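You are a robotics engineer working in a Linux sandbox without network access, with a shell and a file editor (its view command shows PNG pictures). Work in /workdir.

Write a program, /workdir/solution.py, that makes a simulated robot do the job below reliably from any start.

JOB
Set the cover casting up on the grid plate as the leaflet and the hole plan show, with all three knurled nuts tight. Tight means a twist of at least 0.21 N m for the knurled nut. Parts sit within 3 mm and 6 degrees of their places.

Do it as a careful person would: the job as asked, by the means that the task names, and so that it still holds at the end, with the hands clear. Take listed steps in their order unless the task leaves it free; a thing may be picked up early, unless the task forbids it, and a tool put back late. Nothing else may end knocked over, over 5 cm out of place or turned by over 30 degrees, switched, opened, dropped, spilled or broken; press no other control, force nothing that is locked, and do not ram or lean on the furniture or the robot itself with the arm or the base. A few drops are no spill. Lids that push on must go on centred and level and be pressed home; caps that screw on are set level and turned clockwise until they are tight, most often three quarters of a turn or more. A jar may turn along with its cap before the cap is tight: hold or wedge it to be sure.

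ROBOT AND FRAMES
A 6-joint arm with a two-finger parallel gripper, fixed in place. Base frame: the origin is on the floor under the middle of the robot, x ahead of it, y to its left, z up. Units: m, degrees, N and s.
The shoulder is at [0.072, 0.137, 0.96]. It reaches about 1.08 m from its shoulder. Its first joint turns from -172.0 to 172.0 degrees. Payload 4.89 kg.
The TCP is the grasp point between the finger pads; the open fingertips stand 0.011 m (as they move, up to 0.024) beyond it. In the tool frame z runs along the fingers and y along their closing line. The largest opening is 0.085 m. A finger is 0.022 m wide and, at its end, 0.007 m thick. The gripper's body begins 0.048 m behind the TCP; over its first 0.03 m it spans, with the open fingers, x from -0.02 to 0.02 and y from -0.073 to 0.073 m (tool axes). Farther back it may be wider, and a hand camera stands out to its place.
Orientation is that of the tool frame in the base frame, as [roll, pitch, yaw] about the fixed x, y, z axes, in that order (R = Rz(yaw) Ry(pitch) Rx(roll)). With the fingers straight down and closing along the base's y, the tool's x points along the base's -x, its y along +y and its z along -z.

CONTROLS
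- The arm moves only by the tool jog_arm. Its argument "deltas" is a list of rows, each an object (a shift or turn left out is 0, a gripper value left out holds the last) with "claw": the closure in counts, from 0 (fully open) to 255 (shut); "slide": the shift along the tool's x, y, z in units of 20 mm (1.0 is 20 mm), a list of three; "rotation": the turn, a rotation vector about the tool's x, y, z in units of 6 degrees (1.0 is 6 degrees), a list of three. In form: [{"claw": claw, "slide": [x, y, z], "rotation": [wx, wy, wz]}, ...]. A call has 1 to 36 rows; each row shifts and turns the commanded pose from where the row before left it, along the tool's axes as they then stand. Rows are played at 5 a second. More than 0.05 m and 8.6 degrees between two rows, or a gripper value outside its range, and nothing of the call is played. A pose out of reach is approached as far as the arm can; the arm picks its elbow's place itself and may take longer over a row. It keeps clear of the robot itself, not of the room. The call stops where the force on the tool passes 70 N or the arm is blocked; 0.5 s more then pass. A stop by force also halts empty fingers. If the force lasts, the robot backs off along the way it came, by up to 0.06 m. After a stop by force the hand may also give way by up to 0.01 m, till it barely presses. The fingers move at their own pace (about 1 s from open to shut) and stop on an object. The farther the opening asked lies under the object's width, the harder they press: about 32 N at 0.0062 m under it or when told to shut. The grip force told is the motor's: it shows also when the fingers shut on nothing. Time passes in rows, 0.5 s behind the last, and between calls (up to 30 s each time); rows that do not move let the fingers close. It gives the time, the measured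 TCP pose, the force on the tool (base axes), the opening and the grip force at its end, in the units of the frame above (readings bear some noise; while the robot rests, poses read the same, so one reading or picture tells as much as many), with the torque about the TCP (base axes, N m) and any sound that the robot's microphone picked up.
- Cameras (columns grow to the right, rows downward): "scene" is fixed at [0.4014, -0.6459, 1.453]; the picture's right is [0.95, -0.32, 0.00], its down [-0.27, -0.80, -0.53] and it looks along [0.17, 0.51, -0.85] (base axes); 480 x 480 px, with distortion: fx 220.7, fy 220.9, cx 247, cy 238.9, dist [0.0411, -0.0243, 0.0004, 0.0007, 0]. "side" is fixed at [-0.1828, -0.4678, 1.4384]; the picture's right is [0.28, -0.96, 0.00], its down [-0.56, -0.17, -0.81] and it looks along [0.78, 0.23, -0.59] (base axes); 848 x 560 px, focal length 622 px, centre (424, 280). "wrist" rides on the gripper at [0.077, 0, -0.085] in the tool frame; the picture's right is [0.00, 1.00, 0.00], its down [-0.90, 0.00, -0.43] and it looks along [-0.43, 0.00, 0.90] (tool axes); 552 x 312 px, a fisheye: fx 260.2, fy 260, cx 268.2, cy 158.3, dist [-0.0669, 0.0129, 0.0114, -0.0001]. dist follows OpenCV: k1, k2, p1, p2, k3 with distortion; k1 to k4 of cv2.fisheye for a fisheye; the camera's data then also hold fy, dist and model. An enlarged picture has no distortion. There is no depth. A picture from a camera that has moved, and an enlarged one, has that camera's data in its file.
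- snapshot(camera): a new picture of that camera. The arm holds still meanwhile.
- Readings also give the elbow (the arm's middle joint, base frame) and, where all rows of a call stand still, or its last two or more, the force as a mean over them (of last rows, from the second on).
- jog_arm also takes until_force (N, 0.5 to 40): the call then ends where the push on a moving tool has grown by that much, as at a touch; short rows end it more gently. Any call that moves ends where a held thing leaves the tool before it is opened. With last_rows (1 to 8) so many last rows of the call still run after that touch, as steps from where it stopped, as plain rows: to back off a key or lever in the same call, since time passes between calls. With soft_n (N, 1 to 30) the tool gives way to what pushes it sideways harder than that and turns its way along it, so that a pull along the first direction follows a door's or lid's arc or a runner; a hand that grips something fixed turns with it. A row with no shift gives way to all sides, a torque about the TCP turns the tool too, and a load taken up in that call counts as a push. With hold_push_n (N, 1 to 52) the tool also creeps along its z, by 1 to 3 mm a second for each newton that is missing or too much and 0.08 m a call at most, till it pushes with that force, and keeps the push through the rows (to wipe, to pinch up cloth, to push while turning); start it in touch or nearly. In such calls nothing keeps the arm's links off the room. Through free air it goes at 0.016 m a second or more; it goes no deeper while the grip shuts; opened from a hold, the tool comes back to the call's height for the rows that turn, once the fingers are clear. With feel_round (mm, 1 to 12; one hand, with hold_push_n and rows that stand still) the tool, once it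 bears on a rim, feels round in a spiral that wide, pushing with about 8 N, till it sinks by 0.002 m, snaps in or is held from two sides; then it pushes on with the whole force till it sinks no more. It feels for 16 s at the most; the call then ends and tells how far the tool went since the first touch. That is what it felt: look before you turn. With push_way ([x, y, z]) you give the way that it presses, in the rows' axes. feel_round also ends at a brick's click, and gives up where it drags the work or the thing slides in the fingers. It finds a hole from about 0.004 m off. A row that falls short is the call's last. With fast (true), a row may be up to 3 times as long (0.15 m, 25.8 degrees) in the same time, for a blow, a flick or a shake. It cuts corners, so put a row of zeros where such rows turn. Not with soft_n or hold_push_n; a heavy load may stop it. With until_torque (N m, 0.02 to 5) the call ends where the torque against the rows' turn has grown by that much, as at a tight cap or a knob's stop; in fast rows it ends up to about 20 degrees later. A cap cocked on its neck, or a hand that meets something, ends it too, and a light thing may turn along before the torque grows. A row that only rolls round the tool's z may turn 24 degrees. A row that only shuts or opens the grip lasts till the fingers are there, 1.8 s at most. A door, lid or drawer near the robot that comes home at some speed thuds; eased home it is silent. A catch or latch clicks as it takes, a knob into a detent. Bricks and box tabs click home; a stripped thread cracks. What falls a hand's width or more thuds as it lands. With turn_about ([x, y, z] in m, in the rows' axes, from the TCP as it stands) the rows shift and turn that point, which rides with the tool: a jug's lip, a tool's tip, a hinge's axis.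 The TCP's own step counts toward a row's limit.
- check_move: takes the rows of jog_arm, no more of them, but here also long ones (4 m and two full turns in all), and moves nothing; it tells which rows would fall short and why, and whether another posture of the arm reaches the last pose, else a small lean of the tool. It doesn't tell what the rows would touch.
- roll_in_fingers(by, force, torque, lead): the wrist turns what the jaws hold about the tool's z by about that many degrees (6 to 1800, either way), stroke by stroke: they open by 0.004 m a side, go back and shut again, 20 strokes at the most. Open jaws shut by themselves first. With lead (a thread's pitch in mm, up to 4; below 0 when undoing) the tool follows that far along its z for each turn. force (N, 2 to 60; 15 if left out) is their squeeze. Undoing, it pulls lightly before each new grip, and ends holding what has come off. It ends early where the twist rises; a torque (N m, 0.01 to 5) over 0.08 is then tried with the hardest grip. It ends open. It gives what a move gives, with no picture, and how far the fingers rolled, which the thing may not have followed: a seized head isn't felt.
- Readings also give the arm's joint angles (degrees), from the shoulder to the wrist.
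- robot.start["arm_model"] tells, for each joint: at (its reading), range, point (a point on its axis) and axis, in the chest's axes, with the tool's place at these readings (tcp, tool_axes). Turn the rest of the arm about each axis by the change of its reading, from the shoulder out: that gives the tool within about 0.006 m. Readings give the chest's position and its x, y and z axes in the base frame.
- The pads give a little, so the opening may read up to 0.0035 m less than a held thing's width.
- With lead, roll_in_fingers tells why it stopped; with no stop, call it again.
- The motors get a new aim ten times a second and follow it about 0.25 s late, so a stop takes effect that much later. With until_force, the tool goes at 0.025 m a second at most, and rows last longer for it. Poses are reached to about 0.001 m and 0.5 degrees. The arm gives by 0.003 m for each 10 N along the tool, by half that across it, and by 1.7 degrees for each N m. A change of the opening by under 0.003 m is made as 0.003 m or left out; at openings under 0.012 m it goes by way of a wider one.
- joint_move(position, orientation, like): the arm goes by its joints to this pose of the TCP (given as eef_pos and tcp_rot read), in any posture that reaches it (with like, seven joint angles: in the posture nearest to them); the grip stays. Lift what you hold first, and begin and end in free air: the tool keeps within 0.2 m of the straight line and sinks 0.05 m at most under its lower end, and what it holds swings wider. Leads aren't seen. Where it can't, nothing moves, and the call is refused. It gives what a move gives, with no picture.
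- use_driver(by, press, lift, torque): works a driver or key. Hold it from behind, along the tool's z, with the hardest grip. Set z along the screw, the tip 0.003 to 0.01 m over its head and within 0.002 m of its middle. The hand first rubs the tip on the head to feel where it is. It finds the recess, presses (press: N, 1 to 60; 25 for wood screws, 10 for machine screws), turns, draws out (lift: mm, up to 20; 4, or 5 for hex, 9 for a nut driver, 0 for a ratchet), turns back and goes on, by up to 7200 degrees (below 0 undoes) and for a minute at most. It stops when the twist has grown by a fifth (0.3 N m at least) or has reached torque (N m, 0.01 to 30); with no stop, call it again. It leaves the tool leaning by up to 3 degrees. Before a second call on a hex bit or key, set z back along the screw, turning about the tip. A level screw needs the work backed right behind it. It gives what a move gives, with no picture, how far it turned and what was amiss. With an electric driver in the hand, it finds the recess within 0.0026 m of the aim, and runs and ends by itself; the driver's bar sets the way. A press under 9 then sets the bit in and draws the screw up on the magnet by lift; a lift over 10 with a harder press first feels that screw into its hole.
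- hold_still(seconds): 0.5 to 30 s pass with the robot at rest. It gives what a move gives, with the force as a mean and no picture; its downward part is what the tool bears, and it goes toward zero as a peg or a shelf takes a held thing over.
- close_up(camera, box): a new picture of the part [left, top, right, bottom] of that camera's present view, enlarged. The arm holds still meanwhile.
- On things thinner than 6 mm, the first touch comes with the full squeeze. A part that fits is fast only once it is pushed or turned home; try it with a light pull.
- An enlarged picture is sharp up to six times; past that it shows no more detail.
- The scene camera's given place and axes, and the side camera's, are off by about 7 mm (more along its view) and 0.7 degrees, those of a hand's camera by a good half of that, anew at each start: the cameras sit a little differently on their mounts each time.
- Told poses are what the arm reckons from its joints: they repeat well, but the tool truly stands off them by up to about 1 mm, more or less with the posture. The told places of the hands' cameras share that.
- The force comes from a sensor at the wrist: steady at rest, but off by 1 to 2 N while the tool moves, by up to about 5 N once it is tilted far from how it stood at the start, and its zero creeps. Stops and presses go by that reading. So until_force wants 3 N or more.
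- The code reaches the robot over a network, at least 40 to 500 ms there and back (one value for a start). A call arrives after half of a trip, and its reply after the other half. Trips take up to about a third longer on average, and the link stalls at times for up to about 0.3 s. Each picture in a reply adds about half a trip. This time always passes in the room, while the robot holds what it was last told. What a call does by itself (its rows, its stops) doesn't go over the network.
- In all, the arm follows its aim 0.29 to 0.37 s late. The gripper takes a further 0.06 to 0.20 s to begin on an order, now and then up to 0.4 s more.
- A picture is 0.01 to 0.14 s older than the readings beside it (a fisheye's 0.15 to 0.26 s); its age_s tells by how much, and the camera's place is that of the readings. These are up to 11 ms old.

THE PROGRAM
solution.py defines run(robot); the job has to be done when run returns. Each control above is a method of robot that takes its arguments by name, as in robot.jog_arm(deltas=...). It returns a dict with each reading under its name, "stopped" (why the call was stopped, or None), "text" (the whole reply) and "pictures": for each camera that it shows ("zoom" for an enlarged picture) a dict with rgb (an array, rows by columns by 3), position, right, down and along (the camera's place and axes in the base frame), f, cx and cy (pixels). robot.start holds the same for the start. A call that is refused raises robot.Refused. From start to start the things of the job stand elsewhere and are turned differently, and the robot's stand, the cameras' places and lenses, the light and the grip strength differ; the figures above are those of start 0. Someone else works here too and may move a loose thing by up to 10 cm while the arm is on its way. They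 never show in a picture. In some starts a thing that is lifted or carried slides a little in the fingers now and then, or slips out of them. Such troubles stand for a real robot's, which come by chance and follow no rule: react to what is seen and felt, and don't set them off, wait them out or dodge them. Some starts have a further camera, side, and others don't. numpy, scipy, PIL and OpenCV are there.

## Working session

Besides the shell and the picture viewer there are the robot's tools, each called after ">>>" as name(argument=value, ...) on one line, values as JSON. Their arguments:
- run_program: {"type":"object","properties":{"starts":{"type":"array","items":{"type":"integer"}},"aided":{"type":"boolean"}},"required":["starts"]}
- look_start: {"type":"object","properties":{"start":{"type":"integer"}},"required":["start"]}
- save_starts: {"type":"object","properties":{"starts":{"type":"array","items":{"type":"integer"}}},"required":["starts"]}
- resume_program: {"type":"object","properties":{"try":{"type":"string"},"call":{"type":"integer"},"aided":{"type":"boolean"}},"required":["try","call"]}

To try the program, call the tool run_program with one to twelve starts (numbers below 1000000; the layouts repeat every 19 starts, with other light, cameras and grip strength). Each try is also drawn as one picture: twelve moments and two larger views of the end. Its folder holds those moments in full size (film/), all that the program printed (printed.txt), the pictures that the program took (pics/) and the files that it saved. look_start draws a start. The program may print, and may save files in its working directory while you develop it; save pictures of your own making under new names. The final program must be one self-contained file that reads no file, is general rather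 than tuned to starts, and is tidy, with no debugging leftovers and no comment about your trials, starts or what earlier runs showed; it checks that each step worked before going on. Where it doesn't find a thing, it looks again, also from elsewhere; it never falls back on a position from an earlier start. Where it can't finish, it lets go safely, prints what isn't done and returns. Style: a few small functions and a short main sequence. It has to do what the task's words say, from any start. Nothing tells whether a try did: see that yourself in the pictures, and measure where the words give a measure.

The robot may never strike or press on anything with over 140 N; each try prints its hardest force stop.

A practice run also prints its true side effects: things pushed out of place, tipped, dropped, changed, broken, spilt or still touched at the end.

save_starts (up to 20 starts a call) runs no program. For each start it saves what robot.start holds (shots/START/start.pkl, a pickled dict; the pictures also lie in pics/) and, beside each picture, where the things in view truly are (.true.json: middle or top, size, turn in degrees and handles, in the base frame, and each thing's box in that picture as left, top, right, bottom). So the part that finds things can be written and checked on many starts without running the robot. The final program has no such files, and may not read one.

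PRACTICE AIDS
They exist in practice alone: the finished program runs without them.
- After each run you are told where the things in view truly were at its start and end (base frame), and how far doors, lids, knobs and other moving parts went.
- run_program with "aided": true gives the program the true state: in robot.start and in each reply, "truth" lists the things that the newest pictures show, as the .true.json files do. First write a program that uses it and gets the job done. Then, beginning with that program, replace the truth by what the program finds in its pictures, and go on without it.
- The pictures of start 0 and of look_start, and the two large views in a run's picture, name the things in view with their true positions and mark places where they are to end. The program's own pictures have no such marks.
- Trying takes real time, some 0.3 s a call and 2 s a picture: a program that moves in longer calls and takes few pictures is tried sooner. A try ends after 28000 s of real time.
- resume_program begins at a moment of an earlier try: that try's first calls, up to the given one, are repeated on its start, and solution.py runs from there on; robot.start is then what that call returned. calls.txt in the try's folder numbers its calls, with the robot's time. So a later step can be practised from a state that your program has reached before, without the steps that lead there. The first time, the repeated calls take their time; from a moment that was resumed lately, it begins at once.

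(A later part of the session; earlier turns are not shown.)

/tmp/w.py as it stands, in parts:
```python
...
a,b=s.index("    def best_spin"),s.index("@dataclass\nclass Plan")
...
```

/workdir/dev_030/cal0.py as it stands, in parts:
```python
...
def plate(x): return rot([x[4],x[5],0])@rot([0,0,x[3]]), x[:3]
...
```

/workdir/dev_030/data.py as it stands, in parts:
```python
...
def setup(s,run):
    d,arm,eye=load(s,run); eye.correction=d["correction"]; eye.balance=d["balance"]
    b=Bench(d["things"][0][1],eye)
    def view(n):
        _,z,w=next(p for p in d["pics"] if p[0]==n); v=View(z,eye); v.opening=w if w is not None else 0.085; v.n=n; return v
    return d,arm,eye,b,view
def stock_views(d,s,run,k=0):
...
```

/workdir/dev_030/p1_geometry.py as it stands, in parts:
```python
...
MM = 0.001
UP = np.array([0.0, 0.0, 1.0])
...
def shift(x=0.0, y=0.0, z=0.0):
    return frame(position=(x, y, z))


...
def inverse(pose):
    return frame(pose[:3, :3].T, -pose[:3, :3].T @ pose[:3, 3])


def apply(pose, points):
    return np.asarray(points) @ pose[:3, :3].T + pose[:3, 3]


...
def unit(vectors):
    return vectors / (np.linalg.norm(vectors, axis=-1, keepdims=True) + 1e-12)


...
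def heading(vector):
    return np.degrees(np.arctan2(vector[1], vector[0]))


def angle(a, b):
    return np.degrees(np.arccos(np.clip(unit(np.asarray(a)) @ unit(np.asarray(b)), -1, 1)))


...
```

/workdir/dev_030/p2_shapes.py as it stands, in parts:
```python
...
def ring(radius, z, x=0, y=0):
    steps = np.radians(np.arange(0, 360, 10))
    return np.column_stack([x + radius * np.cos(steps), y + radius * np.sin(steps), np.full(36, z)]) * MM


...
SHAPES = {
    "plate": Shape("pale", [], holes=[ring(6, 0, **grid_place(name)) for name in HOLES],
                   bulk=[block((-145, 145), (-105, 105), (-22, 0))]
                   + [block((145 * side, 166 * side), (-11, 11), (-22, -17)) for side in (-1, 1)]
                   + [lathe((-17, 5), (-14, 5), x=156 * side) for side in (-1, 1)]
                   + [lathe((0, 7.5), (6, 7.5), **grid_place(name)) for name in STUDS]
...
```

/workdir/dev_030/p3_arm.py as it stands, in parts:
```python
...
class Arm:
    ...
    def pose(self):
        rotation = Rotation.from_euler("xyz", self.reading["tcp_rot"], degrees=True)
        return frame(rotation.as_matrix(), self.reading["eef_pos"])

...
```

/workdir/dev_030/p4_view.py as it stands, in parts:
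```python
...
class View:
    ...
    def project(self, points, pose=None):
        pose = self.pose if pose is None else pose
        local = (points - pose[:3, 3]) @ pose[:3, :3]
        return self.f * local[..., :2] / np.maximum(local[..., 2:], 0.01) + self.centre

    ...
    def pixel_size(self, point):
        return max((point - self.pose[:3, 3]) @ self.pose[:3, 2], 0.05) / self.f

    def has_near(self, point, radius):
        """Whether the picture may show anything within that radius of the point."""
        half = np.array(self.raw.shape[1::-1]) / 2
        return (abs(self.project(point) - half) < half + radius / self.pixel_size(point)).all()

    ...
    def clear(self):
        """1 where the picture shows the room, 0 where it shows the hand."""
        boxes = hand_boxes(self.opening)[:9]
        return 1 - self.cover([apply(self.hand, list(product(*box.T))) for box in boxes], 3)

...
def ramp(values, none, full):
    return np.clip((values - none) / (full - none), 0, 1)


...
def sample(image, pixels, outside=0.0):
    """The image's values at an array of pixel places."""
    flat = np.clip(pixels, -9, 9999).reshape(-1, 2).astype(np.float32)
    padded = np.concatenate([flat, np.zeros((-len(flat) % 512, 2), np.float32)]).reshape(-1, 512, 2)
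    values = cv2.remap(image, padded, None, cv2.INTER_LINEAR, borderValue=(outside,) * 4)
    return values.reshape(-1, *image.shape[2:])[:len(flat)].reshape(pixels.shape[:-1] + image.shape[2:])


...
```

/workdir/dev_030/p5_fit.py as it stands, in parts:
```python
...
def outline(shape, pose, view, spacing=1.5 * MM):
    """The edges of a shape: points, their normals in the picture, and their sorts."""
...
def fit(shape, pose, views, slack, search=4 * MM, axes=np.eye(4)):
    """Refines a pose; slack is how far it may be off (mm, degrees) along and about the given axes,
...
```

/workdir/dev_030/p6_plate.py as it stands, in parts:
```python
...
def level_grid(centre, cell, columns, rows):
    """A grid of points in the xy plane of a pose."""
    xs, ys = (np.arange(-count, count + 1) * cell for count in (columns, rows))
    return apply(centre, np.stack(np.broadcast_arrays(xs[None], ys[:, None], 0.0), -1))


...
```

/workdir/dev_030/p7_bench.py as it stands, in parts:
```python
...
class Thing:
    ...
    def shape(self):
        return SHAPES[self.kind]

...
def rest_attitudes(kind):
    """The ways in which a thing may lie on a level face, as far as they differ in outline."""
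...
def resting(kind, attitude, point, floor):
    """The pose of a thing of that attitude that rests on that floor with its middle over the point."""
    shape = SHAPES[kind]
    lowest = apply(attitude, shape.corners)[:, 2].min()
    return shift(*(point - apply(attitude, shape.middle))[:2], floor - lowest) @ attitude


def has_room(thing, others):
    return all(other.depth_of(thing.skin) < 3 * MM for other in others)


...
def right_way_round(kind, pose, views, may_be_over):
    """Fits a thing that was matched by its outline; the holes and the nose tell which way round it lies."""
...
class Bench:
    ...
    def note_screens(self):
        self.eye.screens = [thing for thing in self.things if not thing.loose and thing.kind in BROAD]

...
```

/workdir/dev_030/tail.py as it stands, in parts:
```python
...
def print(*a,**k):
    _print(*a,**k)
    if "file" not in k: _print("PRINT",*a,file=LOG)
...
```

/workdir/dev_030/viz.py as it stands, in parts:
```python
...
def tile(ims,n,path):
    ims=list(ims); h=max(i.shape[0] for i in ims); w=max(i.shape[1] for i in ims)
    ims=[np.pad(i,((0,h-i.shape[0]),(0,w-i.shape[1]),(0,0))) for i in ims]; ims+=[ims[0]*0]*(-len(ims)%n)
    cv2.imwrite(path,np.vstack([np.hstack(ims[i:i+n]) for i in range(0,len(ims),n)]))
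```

View /workdir/v/a.jpg

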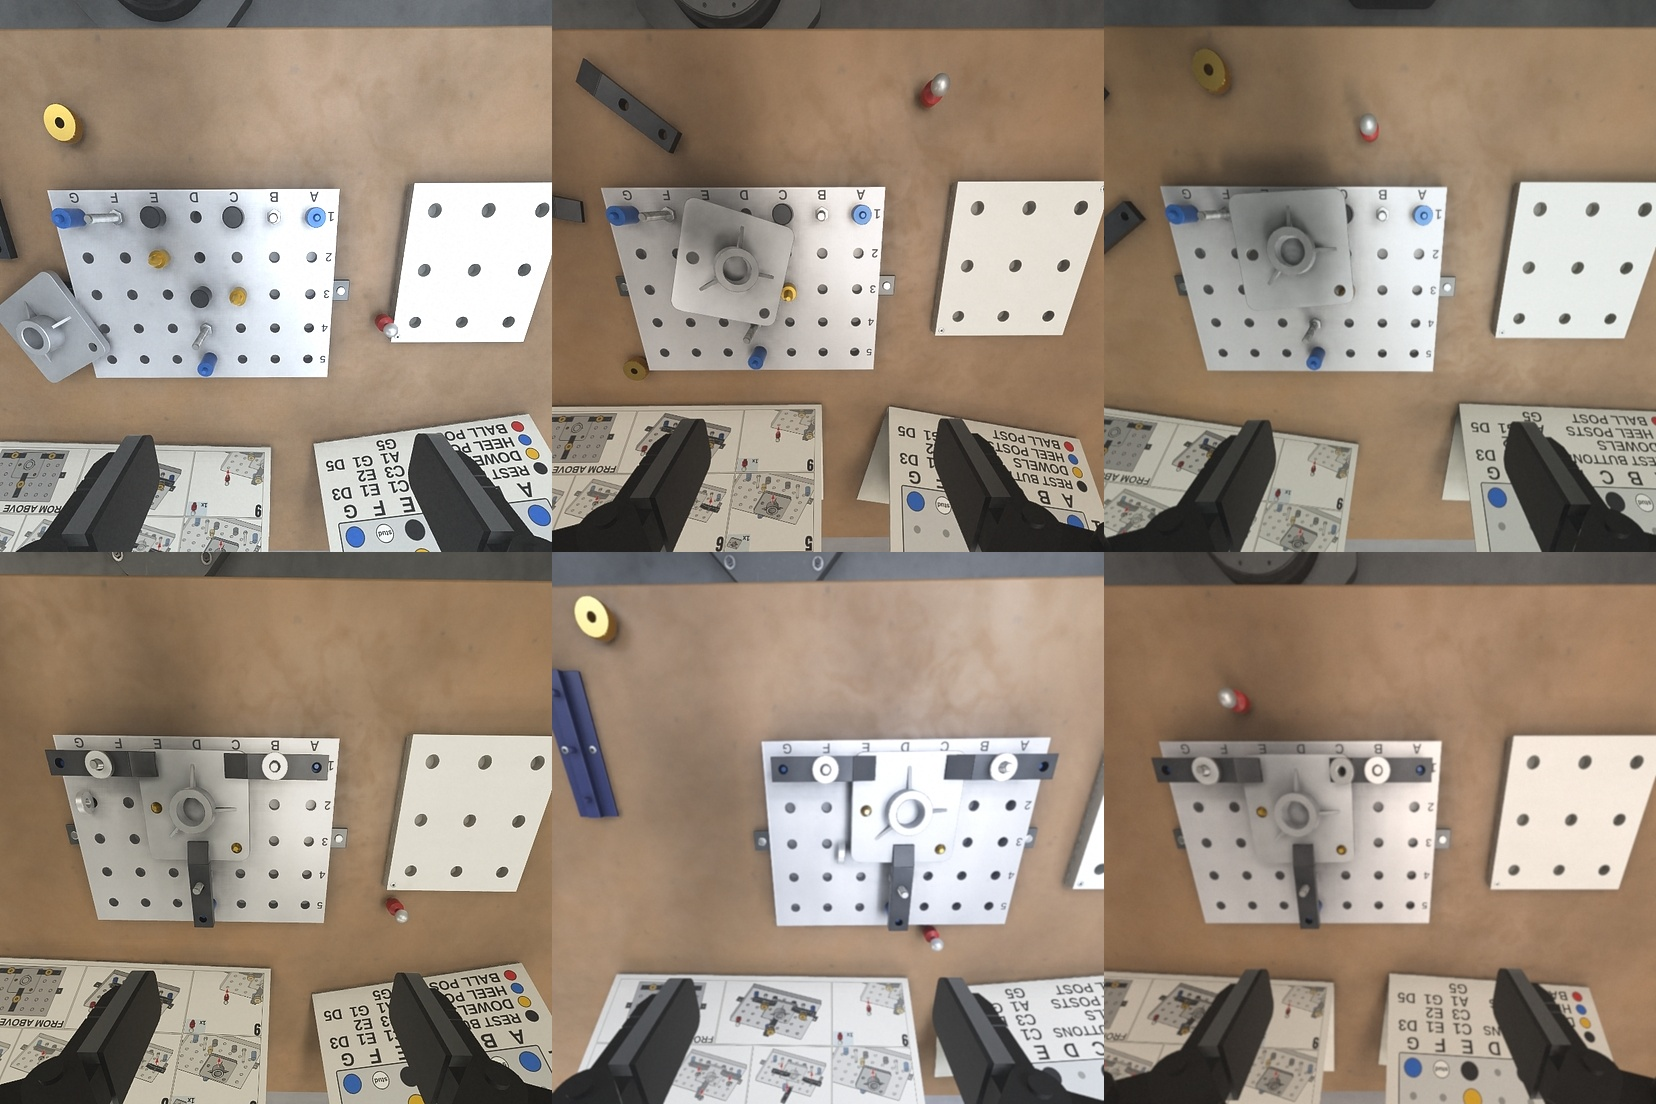

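```bash
cd /workdir/runs; ls | cut -d_ -f1 | sort | uniq -c | tr '\n' ';'; echo; grep -L "TEST DROP" */printed.txt | xargs grep -H -E "left the tool|slipped|left the fingers|not in the fingers|slid in" | cut -c1-130
```

```text
      1 002;      1 003;      1 004;      4 005;     11 006;      2 007;     10 008;     11 009;      1 010;      1 011;      1 012;      6 013;      1 014;      1 015;      1 016;      1 017;     12 018;      1 019;      1 020;      6 021;      6 022;      1 023;      1 024;     12 025;     12 026;      1 027;      1 028;     10 029;     12 030;
008_start1/printed.txt:dowel for E2: stopped in row 6: the held thing left the tool; the commanded pose is now the measured one
008_start1/printed.txt:dowel for E2: stopped in row 14: the held thing left the tool; the commanded pose is now the measured one
008_start15/printed.txt:clamp for D4: stopped in row 5: the held thing left the tool; the commanded pose is now the measured one
008_start3/printed.txt:button for D3: stopped in row 6: the held thing left the tool; the commanded pose is now the measured one
008_start8/printed.txt:washer for F1: stopped in row 5: the held thing left the tool; the commanded pose is now the measured one
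008_start8/printed.txt:nut for F1: stopped in row 6: the held thing left the tool; the commanded pose is now the measured one
009_start11/printed.txt:dowel for C3: stopped in row 5: the held thing left the tool; the commanded pose is now the measured one
009_start11/printed.txt:dowel for E2: stopped in row 4: the held thing left the tool; the commanded pose is now the measured one
009_start11/printed.txt:washer for B1: it slipped from the fingers
009_start7/printed.txt:button for C1: stopped in row 4: the held thing left the tool; the commanded pose is now the measured one
009_start7/printed.txt:dowel for E2: it slipped from the fingers
009_start7/printed.txt:nut for B1: stopped in row 5: the held thing left the tool; the commanded pose is now the measured one
012_start19/printed.txt:washer for D4: stopped in row 6: the held thing left the tool; the commanded pose is now the measured one
018_start6/printed.txt:button for C1: stopped in row 5: the held thing left the tool; the commanded pose is now the measured one
021_start28/printed.txt:heel for G1: stopped in row 11: the held thing left the tool; the commanded pose is now the measured one
025_start41/printed.txt:clamp at B1: it slipped from the fingers
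025_start42/printed.txt:dowel at C3: stopped in row 5: the held thing left the tool; the commanded pose is now the measured one
025_start42/printed.txt:washer at B1: it slipped from the fingers
025_start43/printed.txt:nut at D4: stopped in row 14: the held thing left the tool; the commanded pose is now the measured one
025_start49/printed.txt:washer at D4: stopped in row 11: the held thing left the tool; the commanded pose is now the measured one
026_start103/printed.txt:ball at G5: stopped in row 19: the held thing left the tool; the commanded pose is now the measured one
026_start53/printed.txt:casting at D2: stopped in row 4: the held thing left the tool; the commanded pose is now the measured one
026_start53/printed.txt:washer at B1: stopped in row 9: the held thing left the tool; the commanded pose is now the measured one
026_start53/printed.txt:nut at F1: stopped in row 13: the held thing left the tool; the commanded pose is now the measured one
026_start53/printed.txt:nut at F1: it slipped from the fingers
026_start53/printed.txt:nut at D4: it slipped from the fingers
026_start55/printed.txt:button at D3: it slipped from the fingers
026_start55/printed.txt:dowel at C3: stopped in row 10: the held thing left the tool; the commanded pose is now the measured one
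026_start55/printed.txt:nut at B1: stopped in row 11: the held thing left the tool; the commanded pose is now the measured one
026_start55/printed.txt:ball at G5: stopped in row 7: the held thing left the tool; the commanded pose is now the measured one
026_start55/printed.txt:ball at G5: stopped in row 5: the held thing left the tool; the commanded pose is now the measured one
026_start58/printed.txt:button at E1: stopped in row 4: the held thing left the tool; the commanded pose is now the measured one
026_start72/printed.txt:heel at D5: stopped in row 5: the held thing left the tool; the commanded pose is now the measured one
026_start72/printed.txt:heel at D5: stopped in row 9: the held thing left the tool; the commanded pose is now the measured one
026_start72/printed.txt:nut at F1: stopped in row 16: the held thing left the tool; the commanded pose is now the measured one
028_start103/printed.txt:('ball', 'G5', -12, 0): stopped in row 22: the held thing left the tool; the commanded pose is now the me
030_start111/printed.txt:dowel at E2: stopped in row 9: the held thing left the tool; the commanded pose is now the measured one
030_start117/printed.txt:clamp at B1: stopped in row 4: the held thing left the tool; the commanded pose is now the measured one
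030_start118/printed.txt:button at E1: stopped in row 11: the held thing left the tool; the commanded pose is now the measured one
030_start118/printed.txt:heel at A1: stopped in row 5: the held thing left the tool; the commanded pose is now the measured one
030_start118/printed.txt:heel at A1: stopped in row 10: the held thing left the tool; the commanded pose is now the measured one
030_start120/printed.txt:nut at D4: stopped in row 14: the held thing left the tool; the commanded pose is now the measured one
```

```bash
cd /workdir/dev; cat > t_29b.py <<'E'
import sys,time,os
os.environ["OMP_NUM_THREADS"]="1"; os.environ["OPENBLAS_NUM_THREADS"]="1"
exec(open("/workdir/dev/data.py").read())
def stray_edges(self, view):
    slopes = np.dstack(np.gradient(np.log(view.grey + 10))[::-1])
    strength = np.linalg.norm(slopes, axis=2, keepdims=True)
    stray = view.clear.copy()
    for thing in self.things:
        for piece in thing.shape.solids + thing.shape.holes + thing.shape.rims:
            hull = cv2.convexHull(np.round(view.project(apply(thing.pose, piece))).astype(np.int32))
            cv2.polylines(stray, [hull], True, 0, 4)
    return np.float32(unit(slopes) * ramp(strength, 0.008, 0.03) * stray[..., None])
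CASES={40:4,47:4,51:1,41:6,48:7,43:3}
if __name__=="__main__":
  rows=[]
  for s,k in CASES.items():
    d,arm,eye,b,view=setup(s,"029"); b.things=[Thing(*t) for t in d["things"]]
    vs=[view(n) for n in stock_views(d,s,"029",k)]
    print(s,[(t.kind,t.loose) for t in b.things if t.loose])
    v=min(vs,key=lambda v:np.linalg.norm((v.pose[:3,3]-b.plate[:3,3])[:2]))
    e=np.linalg.norm(stray_edges(b,v),axis=2)
    rows.append(np.uint8(np.dstack([e*255]*3)))
  tile(rows,3,"../v/a.jpg")
E
python3 t_29b.py
```

```text
40 [('washer', True), ('washer', True), ('washer', True), ('clamp', True), ('clamp', True), ('clamp', True), ('nut', True), ('nut', True), ('nut', True), ('ball', True)]
47 [('washer', True), ('washer', True), ('washer', True), ('clamp', True), ('clamp', True), ('clamp', True), ('nut', True), ('nut', True), ('nut', True), ('ball', True)]
51 [('washer', True), ('washer', True), ('washer', True), ('clamp', True), ('clamp', True), ('clamp', True), ('nut', True), ('nut', True), ('nut', True), ('ball', True)]
41 [('nut', True), ('nut', True), ('nut', True), ('ball', True)]
48 [('nut', True), ('nut', True), ('nut', True), ('ball', True)]
43 [('nut', True), ('nut', True), ('nut', True), ('ball', True)]
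```

View /workdir/v/a.jpg

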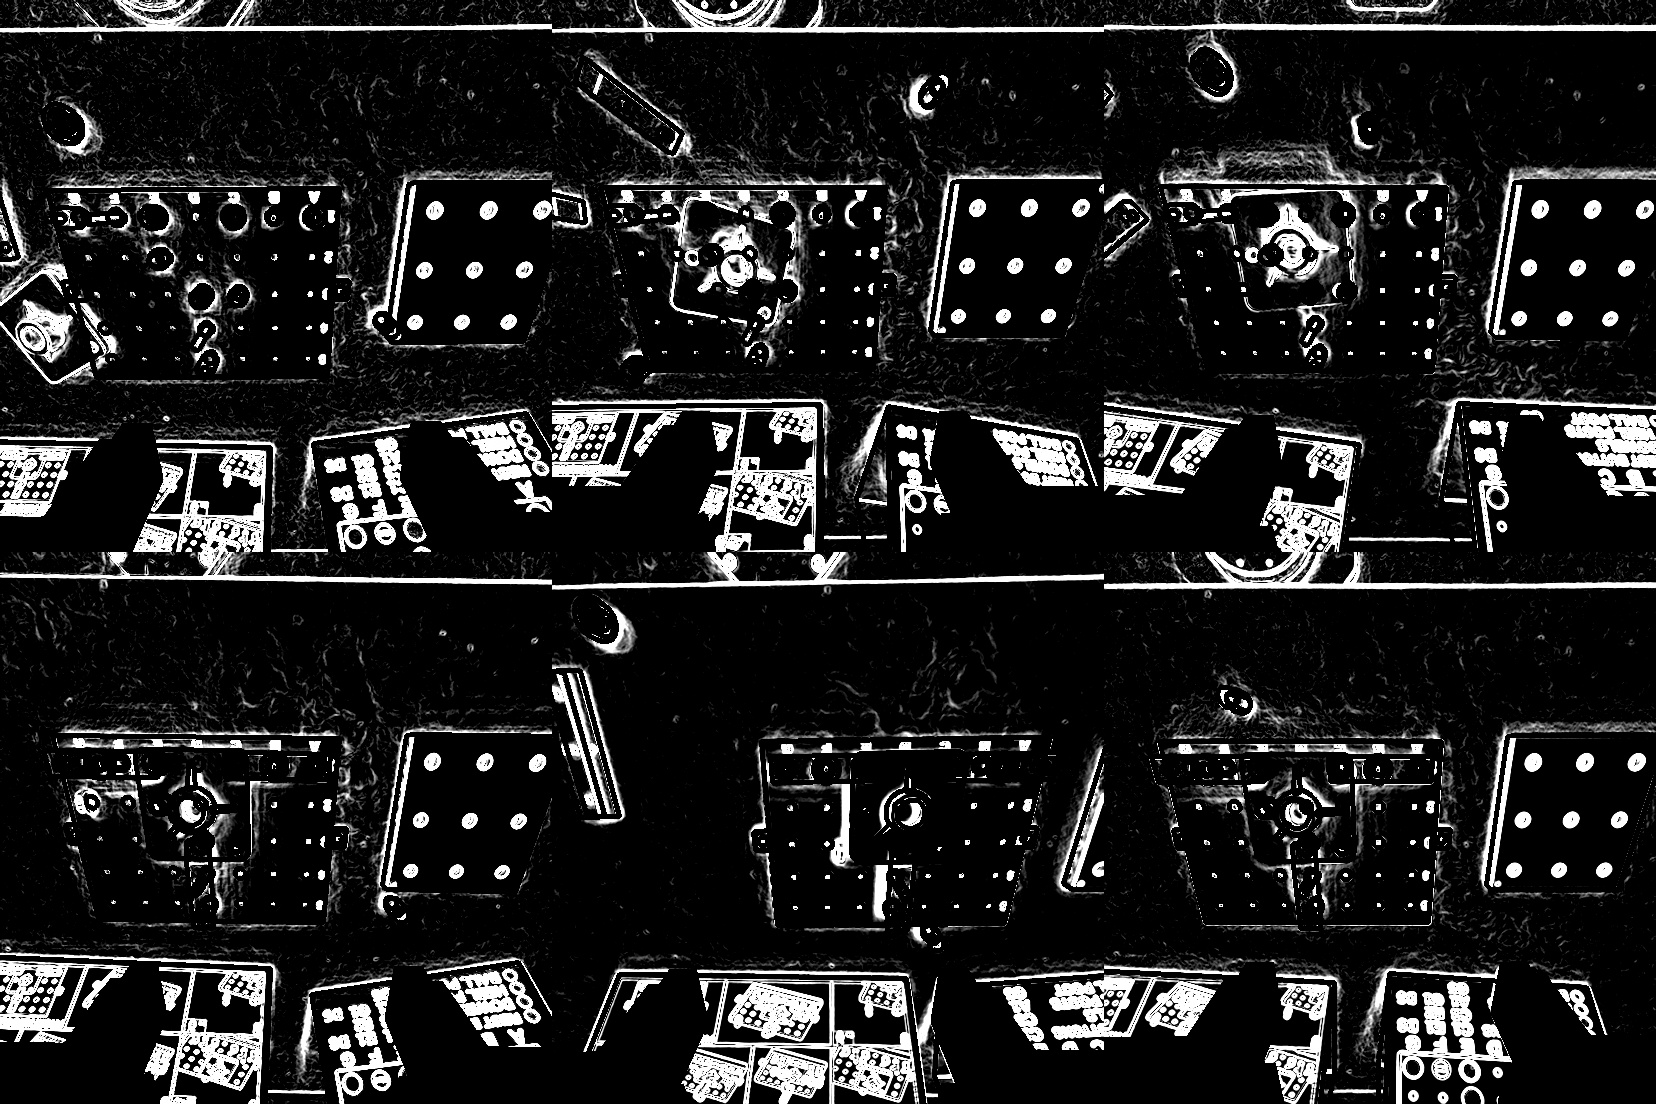

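```bash
cd /workdir/dev; cat > t_29c.py <<'E'
import sys,time,os
os.environ["OMP_NUM_THREADS"]="1"; os.environ["OPENBLAS_NUM_THREADS"]="1"
exec(open("/workdir/dev/data.py").read())
def doubled(vectors):
    x, y = np.moveaxis(unit(vectors), -1, 0)
    return np.stack([x * x - y * y, 2 * x * y], -1)
def edge_field(view, blur):
    slopes = np.dstack(np.gradient(np.log(view.grey + 10))[::-1])
    strength = ramp(np.linalg.norm(slopes, axis=2), 0.005, 0.03) * view.clear
    return cv2.GaussianBlur(np.float32(doubled(slopes) * strength[..., None]), None, blur)
def match_edges(shape, pose, views, fields, cell, span):
    offsets = level_grid(np.eye(4), cell, span, span).reshape(-1, 3)
    total, count = np.zeros(len(offsets)), 0
    for view, field in zip(views, fields):
        if view.has_near(apply(pose, shape.middle), 0):
            points, normals, _ = outline(shape, pose, view, spacing=shape.radius / 8)
            total += (sample(field, view.project(points + offsets[:, None])) * doubled(normals)).sum((1, 2))
            count += len(points)
    return total.max() / max(count,1), shift(*offsets[total.argmax()]) @ pose
def by_edges(self, kind, views, show):
    shape = SHAPES[kind]; cell = np.clip(shape.radius / 5, 2 * MM, 5 * MM)
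    t0=time.time()
    fields = [edge_field(view, cell / 2 / view.pixel_size(self.plate[:3, 3])) for view in views]
    reach = np.array([0.145, 0.105]) + shape.radius
    seeds = level_grid(self.plate, 17 * cell, *np.round(reach / (17 * cell)).astype(int)).reshape(-1, 3)
    floors = (lambda s: self.height+np.arange(5,60,10)*MM) if kind=="casting" else self.supports
    matches = [match_edges(shape, resting(kind, self.plate @ attitude, seed, floor), views, fields, cell, 8)
               for seed in seeds for floor in floors(seed) for attitude in rest_attitudes(kind)]
    matches.sort(key=lambda r: -r[0]); t1=time.time()
    n=0; out=[]; P=inverse(self.plate); tried=[]
    for score,pose in matches:
        if any(np.linalg.norm(apply(pose,shape.middle)-m)<2*cell for m in tried): continue
        tried.append(apply(pose,shape.middle))
        p,q0=fit(shape,pose,views,(6,6,8,10,10,10),3*cell)
        p,q=right_way_round(kind,p,views,False)
        t=Thing(kind,p,True); out.append((q,score,t,pose))
        if len(out)>=show: break
    print(f"  {len(matches)} matches {t1-t0:.0f}s fits {time.time()-t1:.0f}s")
    for i,(q,sc,t,pose) in sorted(enumerate(out),key=lambda r:-r[1][0])[:7]:
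        print(f"    #{i} q {q:.2f} sc {sc:.2f} {np.round(apply(P,t.middle)*1000)} from {np.round(apply(P,apply(pose,shape.middle))*1000)} tilt {angle(t.pose[:3,2],UP):.0f} yaw {heading((P@t.pose)[:3,0]):.0f} room {has_room(t,self.things)}")
    return out
CASES={40:4,47:4,51:1,41:6,48:7,43:3}
if __name__=="__main__":
  for s in map(int,sys.argv[1:]):
    k=CASES[s]; kind="casting" if s in (40,47,51) else "washer"
    d,arm,eye,b,view=setup(s,"029"); b.things=[Thing(*t) for t in d["things"]]; b.note_screens()
    vs=[view(n) for n in stock_views(d,s,"029",k)]
    print(s,kind); by_edges(b,kind,vs,12 if kind=="casting" else 30)
E
(python3 t_29c.py 40 47 51 > /tmp/a.txt 2>&1 & python3 t_29c.py 41 48 43 > /tmp/b.txt 2>&1; wait); cat /tmp/a.txt /tmp/b.txt
```

```text
40 casting
  1890 matches 29s fits 10s
    #0 q 0.92 sc 0.28 [187.  43.   8.] from [188.  39.   9.] tilt 11 yaw 30 room True
    #1 q 0.92 sc 0.28 [187.  43.   8.] from [184.  42.  -1.] tilt 11 yaw 30 room True
    #2 q 0.92 sc 0.24 [187.  43.   8.] from [188.  39.  19.] tilt 11 yaw 30 room True
    #4 q 0.61 sc 0.18 [-273.  -57.   -0.] from [-269.  -57.   10.] tilt 2 yaw 90 room False
    #3 q 0.59 sc 0.19 [-273.  -57.    1.] from [-269.  -57.   -0.] tilt 1 yaw 90 room False
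    #9 q 0.40 sc 0.17 [ 92. -52.   6.] from [ 96. -53.  -1.] tilt 0 yaw 180 room False
    #10 q 0.34 sc 0.17 [-273.    7.    2.] from [-273.   11.   -0.] tilt 0 yaw 0 room False
47 casting
  1890 matches 29s fits 10s
    #2 q 0.95 sc 0.19 [  7. -31.  41.] from [ 11. -32.  19.] tilt 20 yaw -19 room True
    #11 q 0.95 sc 0.17 [  7. -31.  41.] from [ 11. -32.  29.] tilt 20 yaw -19 room True
    #4 q 0.64 sc 0.18 [-273.  -57.   -2.] from [-273.  -60.   -1.] tilt 4 yaw 90 room False
    #7 q 0.55 sc 0.17 [257. 217.   3.] from [259. 216.  -1.] tilt 6 yaw -94 room False
    #8 q 0.54 sc 0.17 [125. 184.  52.] from [128. 184.  49.] tilt 5 yaw 178 room False
    #6 q 0.44 sc 0.18 [  4. -51.  16.] from [  4. -53.   9.] tilt 11 yaw -0 room False
    #5 q 0.44 sc 0.18 [ 93. -52.  11.] from [ 96. -53.  19.] tilt 5 yaw 90 room False
51 casting
  1890 matches 25s fits 7s
    #1 q 0.85 sc 0.22 [  5. -48.  47.] from [  5. -50.  39.] tilt 10 yaw 3 room True
    #0 q 0.84 sc 0.28 [  5. -48.  47.] from [  5. -50.  49.] tilt 10 yaw 3 room True
    #7 q 0.84 sc 0.18 [  5. -48.  47.] from [ 10. -50.  29.] tilt 10 yaw 3 room True
    #2 q 0.65 sc 0.20 [-92. -52.   3.] from [-95. -55.  -1.] tilt 4 yaw -90 room False
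    #4 q 0.64 sc 0.19 [ 92. -53.  -7.] from [ 95. -55.  -1.] tilt 15 yaw 0 room False
    #3 q 0.59 sc 0.19 [-273.  -57.    1.] from [-270.  -60.   -1.] tilt 1 yaw 90 room False
    #9 q 0.56 sc 0.18 [ 92. -52.   4.] from [ 95. -55.   9.] tilt 3 yaw 90 room False
41 washer
  2432 matches 24s fits 5s
    #0 q 0.97 sc 0.69 [ 81. -80.  45.] from [ 80. -80.  46.] tilt 1 yaw 9 room True
    #2 q 0.96 sc 0.44 [ 81. -80.  45.] from [ 80. -80.  53.] tilt 1 yaw 15 room True
    #4 q 0.96 sc 0.43 [-81. -80.  45.] from [-81. -81.  53.] tilt 2 yaw 10 room True
    #1 q 0.96 sc 0.65 [-81. -80.  45.] from [-80. -80.  46.] tilt 2 yaw -8 room True
    #5 q 0.79 sc 0.42 [  34. -100.   69.] from [ 29. -99.  51.] tilt 65 yaw 104 room True
    #15 q 0.72 sc 0.37 [ -26. -102.   13.] from [ -35. -100.   12.] tilt 73 yaw 153 room True
    #19 q 0.70 sc 0.37 [  15. -102.   -5.] from [  10. -100.  -10.] tilt 95 yaw 21 room False
48 washer
  2432 matches 21s fits 5s
    #2 q 0.97 sc 0.48 [ 81. -80.  46.] from [ 80. -80.  53.] tilt 1 yaw -9 room True
    #0 q 0.96 sc 0.74 [ 81. -80.  46.] from [ 80. -80.  46.] tilt 1 yaw 11 room True
    #1 q 0.95 sc 0.72 [-80. -80.  45.] from [-80. -80.  46.] tilt 2 yaw 13 room True
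    #3 q 0.95 sc 0.45 [-80. -80.  45.] from [-80. -80.  53.] tilt 2 yaw -13 room True
    #21 q 0.94 sc 0.36 [   3. -102.  -22.] from [  10. -100.  -11.] tilt 88 yaw 12 room False
    #16 q 0.83 sc 0.37 [103. -81.   1.] from [107. -80.   4.] tilt 16 yaw 42 room False
    #24 q 0.82 sc 0.36 [ 39. -27.  -4.] from [ 47. -29. -10.] tilt 92 yaw 71 room False
43 washer
  2432 matches 19s fits 5s
    #0 q 0.97 sc 0.83 [-79. -79.  46.] from [-80. -80.  46.] tilt 3 yaw -9 room True
    #4 q 0.97 sc 0.52 [-79. -79.  46.] from [-80. -80.  53.] tilt 3 yaw -9 room True
    #3 q 0.97 sc 0.53 [ 80. -79.  45.] from [ 80. -80.  53.] tilt 2 yaw -16 room True
    #1 q 0.96 sc 0.81 [ 80. -79.  45.] from [ 80. -80.  46.] tilt 2 yaw -12 room True
    #2 q 0.79 sc 0.59 [-48. -79.  42.] from [-47. -78.  43.] tilt 18 yaw -0 room True
    #29 q 0.78 sc 0.36 [ -14. -103.   -6.] from [ -10. -100.   12.] tilt 135 yaw 69 room False
    #28 q 0.77 sc 0.36 [-102.  -76.    1.] from [-102.  -78.    3.] tilt 4 yaw 17 room True
```

```bash
cd /workdir/dev; cat > t_29d.py <<'E'
__name__="x"
exec(open("/workdir/dev/t_29c.py").read())
ims=[]
for s,p in ((41,(120,-40,10)),(48,(62,8,11)),(43,(-48,-79,42))):
    d,arm,eye,b,view=setup(s,"029"); b.things=[Thing(*t) for t in d["things"]]; b.note_screens()
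    vs=[view(n) for k in (CASES[s],CASES[s]+1) for n in stock_views(d,s,"029",k)]
    pt=apply(b.plate,np.array(p)*MM); row=[]
    for v in vs:
        c=v.project(pt).astype(int)
        if c.min()>30 and c.max()<520: row.append(cv2.resize(np.ascontiguousarray(v.raw[c[1]-30:c[1]+30,c[0]-30:c[0]+30,::-1]),None,fx=4,fy=4,interpolation=cv2.INTER_CUBIC))
    row=(row+[row[0]*0]*7)[:7]; ims+=row
tile(ims,7,"../v/a.jpg")
E
python3 t_29d.py
```

```text
(no output)
```

View /workdir/v/a.jpg

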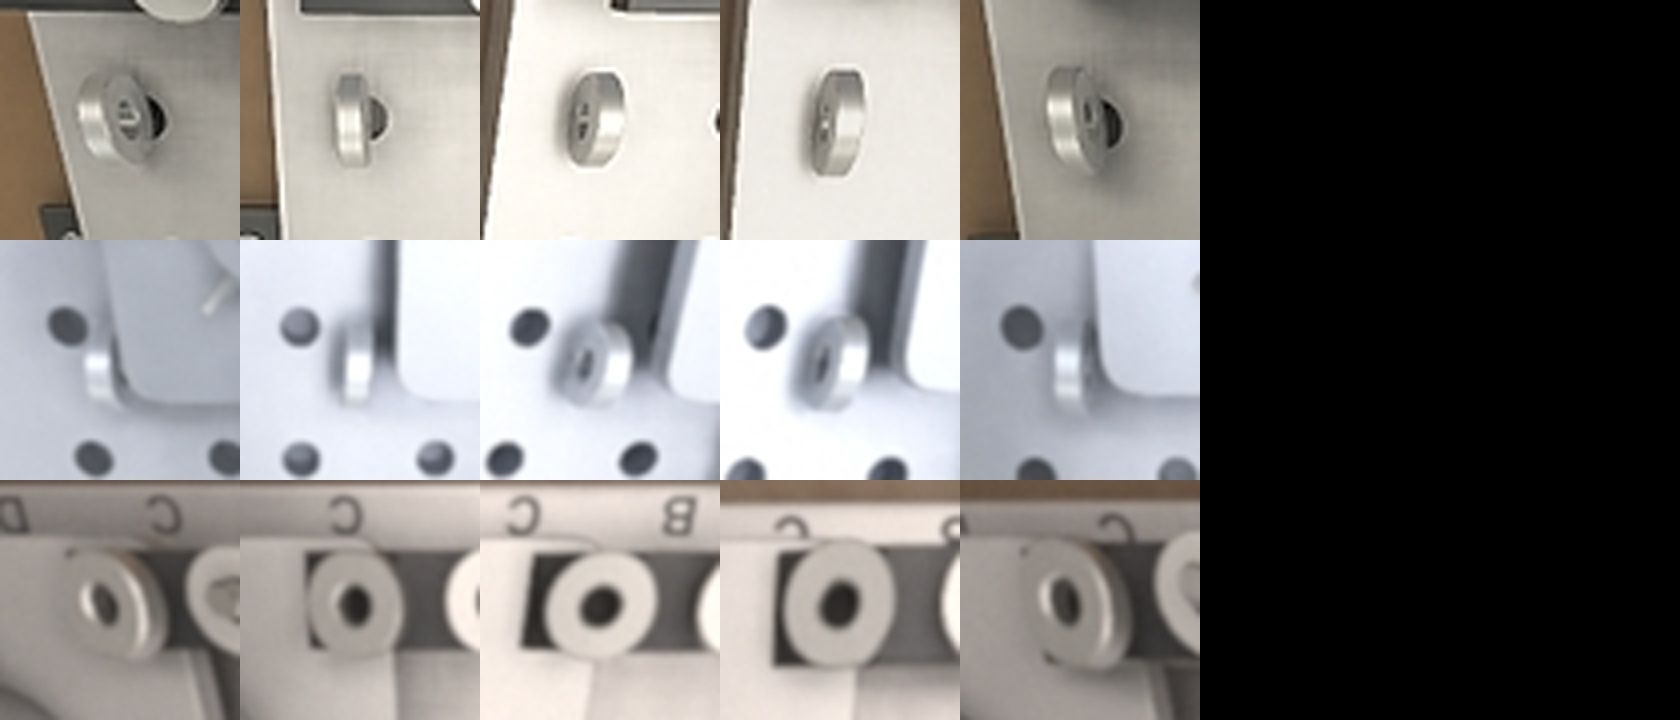

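```bash
cd /workdir/dev; cat > t_29e.py <<'E'
import sys,time,os
os.environ["OMP_NUM_THREADS"]="1"; os.environ["OPENBLAS_NUM_THREADS"]="1"
exec(open("/workdir/dev/data.py").read())
def doubled(vectors):
    x, y = np.moveaxis(unit(vectors), -1, 0)
    return np.stack([x * x - y * y, 2 * x * y], -1)
def edge_field(view, blur):
    slopes = np.dstack(np.gradient(np.log(view.grey + 10))[::-1])
    strength = ramp(np.linalg.norm(slopes, axis=2), 0.003, 0.02) * view.clear
    return cv2.GaussianBlur(np.float32(doubled(slopes) * strength[..., None]), None, blur)
def match_edges(shape, pose, views, fields, cell, span):
    offsets = level_grid(np.eye(4), cell, span, span).reshape(-1, 3)
    total, count = np.zeros(len(offsets)), 0
    for view, field in zip(views, fields):
        if view.has_near(apply(pose, shape.middle), 0):
            points, normals, _ = outline(shape, pose, view, spacing=shape.radius / 6)
            total += (sample(field, view.project(points + offsets[:, None])) * doubled(normals)).sum((1, 2))
            count += len(points)
    return total.max() / max(count,1), shift(*offsets[total.argmax()]) @ pose
WHOLE={"casting":SHAPES["casting"],"washer":replace(SHAPES["washer"],shiny=False,rims=[ring(5.25,7),ring(5.25,0)[::-1]])}
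def by_edges(self, kind, views, show):
    shape = WHOLE[kind]; cell = np.clip(shape.radius / 5, 2 * MM, 5 * MM)
    t0=time.time(); S=10; W=2*S+1
    fields = [edge_field(view, cell / 2 / view.pixel_size(self.plate[:3, 3])) for view in views]
    reach = np.array([0.145, 0.105]) + shape.radius/2
    seeds = level_grid(self.plate, W * cell, *np.round(reach / (W * cell)).astype(int)).reshape(-1, 3)
    floors = self.height+np.arange(2,65,10)*MM
    matches = [match_edges(shape, resting(kind, self.plate @ attitude, seed, floor), views, fields, cell, S)
               for seed in seeds for floor in floors for attitude in rest_attitudes(kind)[:10]]
    matches.sort(key=lambda r: -r[0]); t1=time.time()
    n=0; out=[]; P=inverse(self.plate); tried=[]
    for score,pose in matches:
        if any(np.linalg.norm(apply(pose,shape.middle)-m)<2*cell for m in tried): continue
        tried.append(apply(pose,shape.middle))
        p,q=fit(shape,pose,views,(6,6,6,10,10,10),2*cell)
        t=Thing(kind,p,True); out.append((q,match_edges(shape,p,views,fields,cell,0)[0],score,t,pose))
        if len(out)>=show: break
    print(f"  {len(matches)} matches {t1-t0:.0f}s fits {time.time()-t1:.0f}s")
    k=0
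    for i,(q,e,sc,t,pose) in sorted(enumerate(out),key=lambda r:-r[1][0]*r[1][1]):
        if any(o.kind==kind and np.linalg.norm(o.middle-t.middle)<5*MM for o in self.things): continue
        k+=1
        if k>6: break
        print(f"    #{i} m {q*e:.2f} q {q:.2f} e {e:.2f} sc {sc:.2f} {np.round(apply(P,t.middle)*1000)} from {np.round(apply(P,apply(pose,shape.middle))*1000)} tilt {angle(t.pose[:3,2],UP):.0f} yaw {heading((P@t.pose)[:3,2]):.0f} room {has_room(t,self.things)}")
    return out
CASES={40:4,47:4,51:1,41:6,48:7,43:3}
if __name__=="__main__":
  for a in sys.argv[1:]:
    s,dk=map(int,a.split("+")); k=CASES[s]+dk; kind="casting" if s in (40,47,51) else "washer"
    d,arm,eye,b,view=setup(s,"029"); b.things=[Thing(*t) for t in d["things"]]; b.note_screens()
    vs=[view(n) for n in stock_views(d,s,"029",k)]
    print(a,kind); by_edges(b,kind,vs,12 if kind=="casting" else 40)
E
(python3 t_29e.py 41+0 48+0 43+0 > /tmp/a.txt 2>&1 & python3 t_29e.py 41+1 48+1 43+1 > /tmp/b.txt 2>&1; wait); cat /tmp/a.txt /tmp/b.txt
```

```text
41+0 washer
  2450 matches 21s fits 3s
    #10 m 0.44 q 0.98 e 0.45 sc 0.49 [ -27. -102.  -15.] from [ -25. -101.   -8.] tilt 88 yaw -89 room False
    #2 m 0.41 q 0.80 e 0.52 sc 0.51 [  63. -101.   -0.] from [  63. -101.    2.] tilt 89 yaw -89 room False
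    #28 m 0.41 q 0.76 e 0.53 sc 0.45 [ 32. -97.  73.] from [ 31. -99.  52.] tilt 80 yaw -90 room True
    #5 m 0.40 q 0.67 e 0.60 sc 0.50 [ -22. -101.    6.] from [ -22. -101.    2.] tilt 83 yaw -90 room False
    #29 m 0.38 q 0.70 e 0.55 sc 0.45 [ 91. -97.  61.] from [ 89. -99.  52.] tilt 101 yaw -85 room True
    #4 m 0.38 q 0.67 e 0.57 sc 0.50 [ -20. -100.   12.] from [ -16. -101.   -8.] tilt 83 yaw -90 room True
48+0 washer
  2450 matches 22s fits 3s
    #30 m 0.50 q 0.79 e 0.62 sc 0.41 [ -1. -98.  73.] from [ -5. -98.  51.] tilt 82 yaw -90 room True
    #35 m 0.40 q 0.71 e 0.56 sc 0.40 [ 18. -98.  46.] from [ 19. -98.  51.] tilt 97 yaw -92 room True
    #15 m 0.38 q 0.69 e 0.55 sc 0.44 [ 12. -99.  35.] from [ 17. -99.  41.] tilt 97 yaw -93 room True
    #3 m 0.38 q 0.75 e 0.50 sc 0.46 [ -22. -101.    6.] from [ -22. -101.    1.] tilt 89 yaw -90 room False
    #11 m 0.37 q 0.72 e 0.52 sc 0.44 [ 46. -97.  42.] from [ 44. -99.  41.] tilt 105 yaw -91 room True
    #17 m 0.37 q 0.71 e 0.52 sc 0.43 [ 54. -97.  55.] from [ 53. -98.  51.] tilt 104 yaw -90 room True
43+0 washer
  2450 matches 20s fits 2s
    #18 m 0.47 q 0.70 e 0.67 sc 0.45 [  1. -98.  73.] from [ -3. -99.  52.] tilt 81 yaw -89 room True
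    #15 m 0.46 q 0.82 e 0.56 sc 0.46 [ -64. -101.   -0.] from [-65. -99.  12.] tilt 92 yaw -89 room False
    #2 m 0.46 q 0.78 e 0.58 sc 0.52 [ -64. -101.    1.] from [ -63. -101.    2.] tilt 82 yaw -92 room False
    #10 m 0.42 q 0.71 e 0.59 sc 0.47 [ -57. -100.   -0.] from [ -60. -101.   -8.] tilt 78 yaw -89 room False
    #0 m 0.42 q 0.74 e 0.57 sc 0.58 [-47. -78.  45.] from [-46. -77.  44.] tilt 37 yaw 1 room True
    #11 m 0.38 q 0.92 e 0.41 sc 0.47 [ 106. -102.  -12.] from [ 104. -101.   -9.] tilt 87 yaw -91 room False
41+1 washer
  2450 matches 16s fits 3s
    #16 m 0.40 q 0.76 e 0.52 sc 0.41 [124. -40.  14.] from [123. -41.  12.] tilt 110 yaw -177 room True
    #10 m 0.29 q 0.65 e 0.45 sc 0.42 [120. -40.   1.] from [118. -39.   2.] tilt 95 yaw -179 room False
    #8 m 0.29 q 0.75 e 0.38 sc 0.42 [ 90. -87.   7.] from [ 92. -85.   3.] tilt 5 yaw 66 room False
    #31 m 0.26 q 0.80 e 0.32 sc 0.39 [-71. -84.  22.] from [-67. -84.  12.] tilt 67 yaw -166 room False
    #21 m 0.23 q 0.49 e 0.48 sc 0.40 [  2. -41.  30.] from [  0. -41.  34.] tilt 27 yaw 7 room False
    #0 m 0.23 q 0.47 e 0.48 sc 0.48 [157.   0. -18.] from [157.  -0. -17.] tilt 20 yaw -170 room True
48+1 washer
  2450 matches 16s fits 2s
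    #8 m 0.34 q 0.75 e 0.46 sc 0.45 [-66. -86.  10.] from [-65. -85.  12.] tilt 85 yaw 179 room True
    #19 m 0.34 q 0.72 e 0.47 sc 0.41 [ -2. 105.  -9.] from [ -0. 103.  -8.] tilt 109 yaw -90 room False
    #6 m 0.34 q 0.91 e 0.37 sc 0.46 [ 89. -86.  12.] from [ 92. -85.   3.] tilt 12 yaw 159 room False
    #18 m 0.33 q 0.85 e 0.39 sc 0.41 [ 87. -84.  21.] from [ 90. -84.  13.] tilt 6 yaw 9 room False
    #25 m 0.33 q 0.90 e 0.37 sc 0.40 [ 87. -84.  23.] from [ 87. -84.  23.] tilt 11 yaw -3 room False
    #27 m 0.30 q 0.76 e 0.39 sc 0.40 [66.  8. 12.] from [73.  5. 32.] tilt 102 yaw 178 room True
43+1 washer
  2450 matches 16s fits 2s
    #0 m 0.52 q 0.79 e 0.65 sc 0.60 [-47. -79.  43.] from [-46. -77.  44.] tilt 27 yaw -6 room True
    #31 m 0.38 q 0.95 e 0.40 sc 0.41 [ 86. -84.  20.] from [ 87. -84.  13.] tilt 16 yaw 125 room False
    #3 m 0.29 q 0.55 e 0.53 sc 0.50 [-48. -79.  36.] from [-48. -79.  34.] tilt 6 yaw -101 room False
    #36 m 0.29 q 0.78 e 0.37 sc 0.40 [-72. -82.  29.] from [-67. -84.  14.] tilt 16 yaw 88 room False
    #25 m 0.27 q 0.85 e 0.31 sc 0.42 [-35. -83.  18.] from [-36. -84.  12.] tilt 92 yaw 176 room False
    #4 m 0.26 q 0.49 e 0.53 sc 0.50 [157.   0. -20.] from [157.   0. -17.] tilt 18 yaw -166 room True
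```

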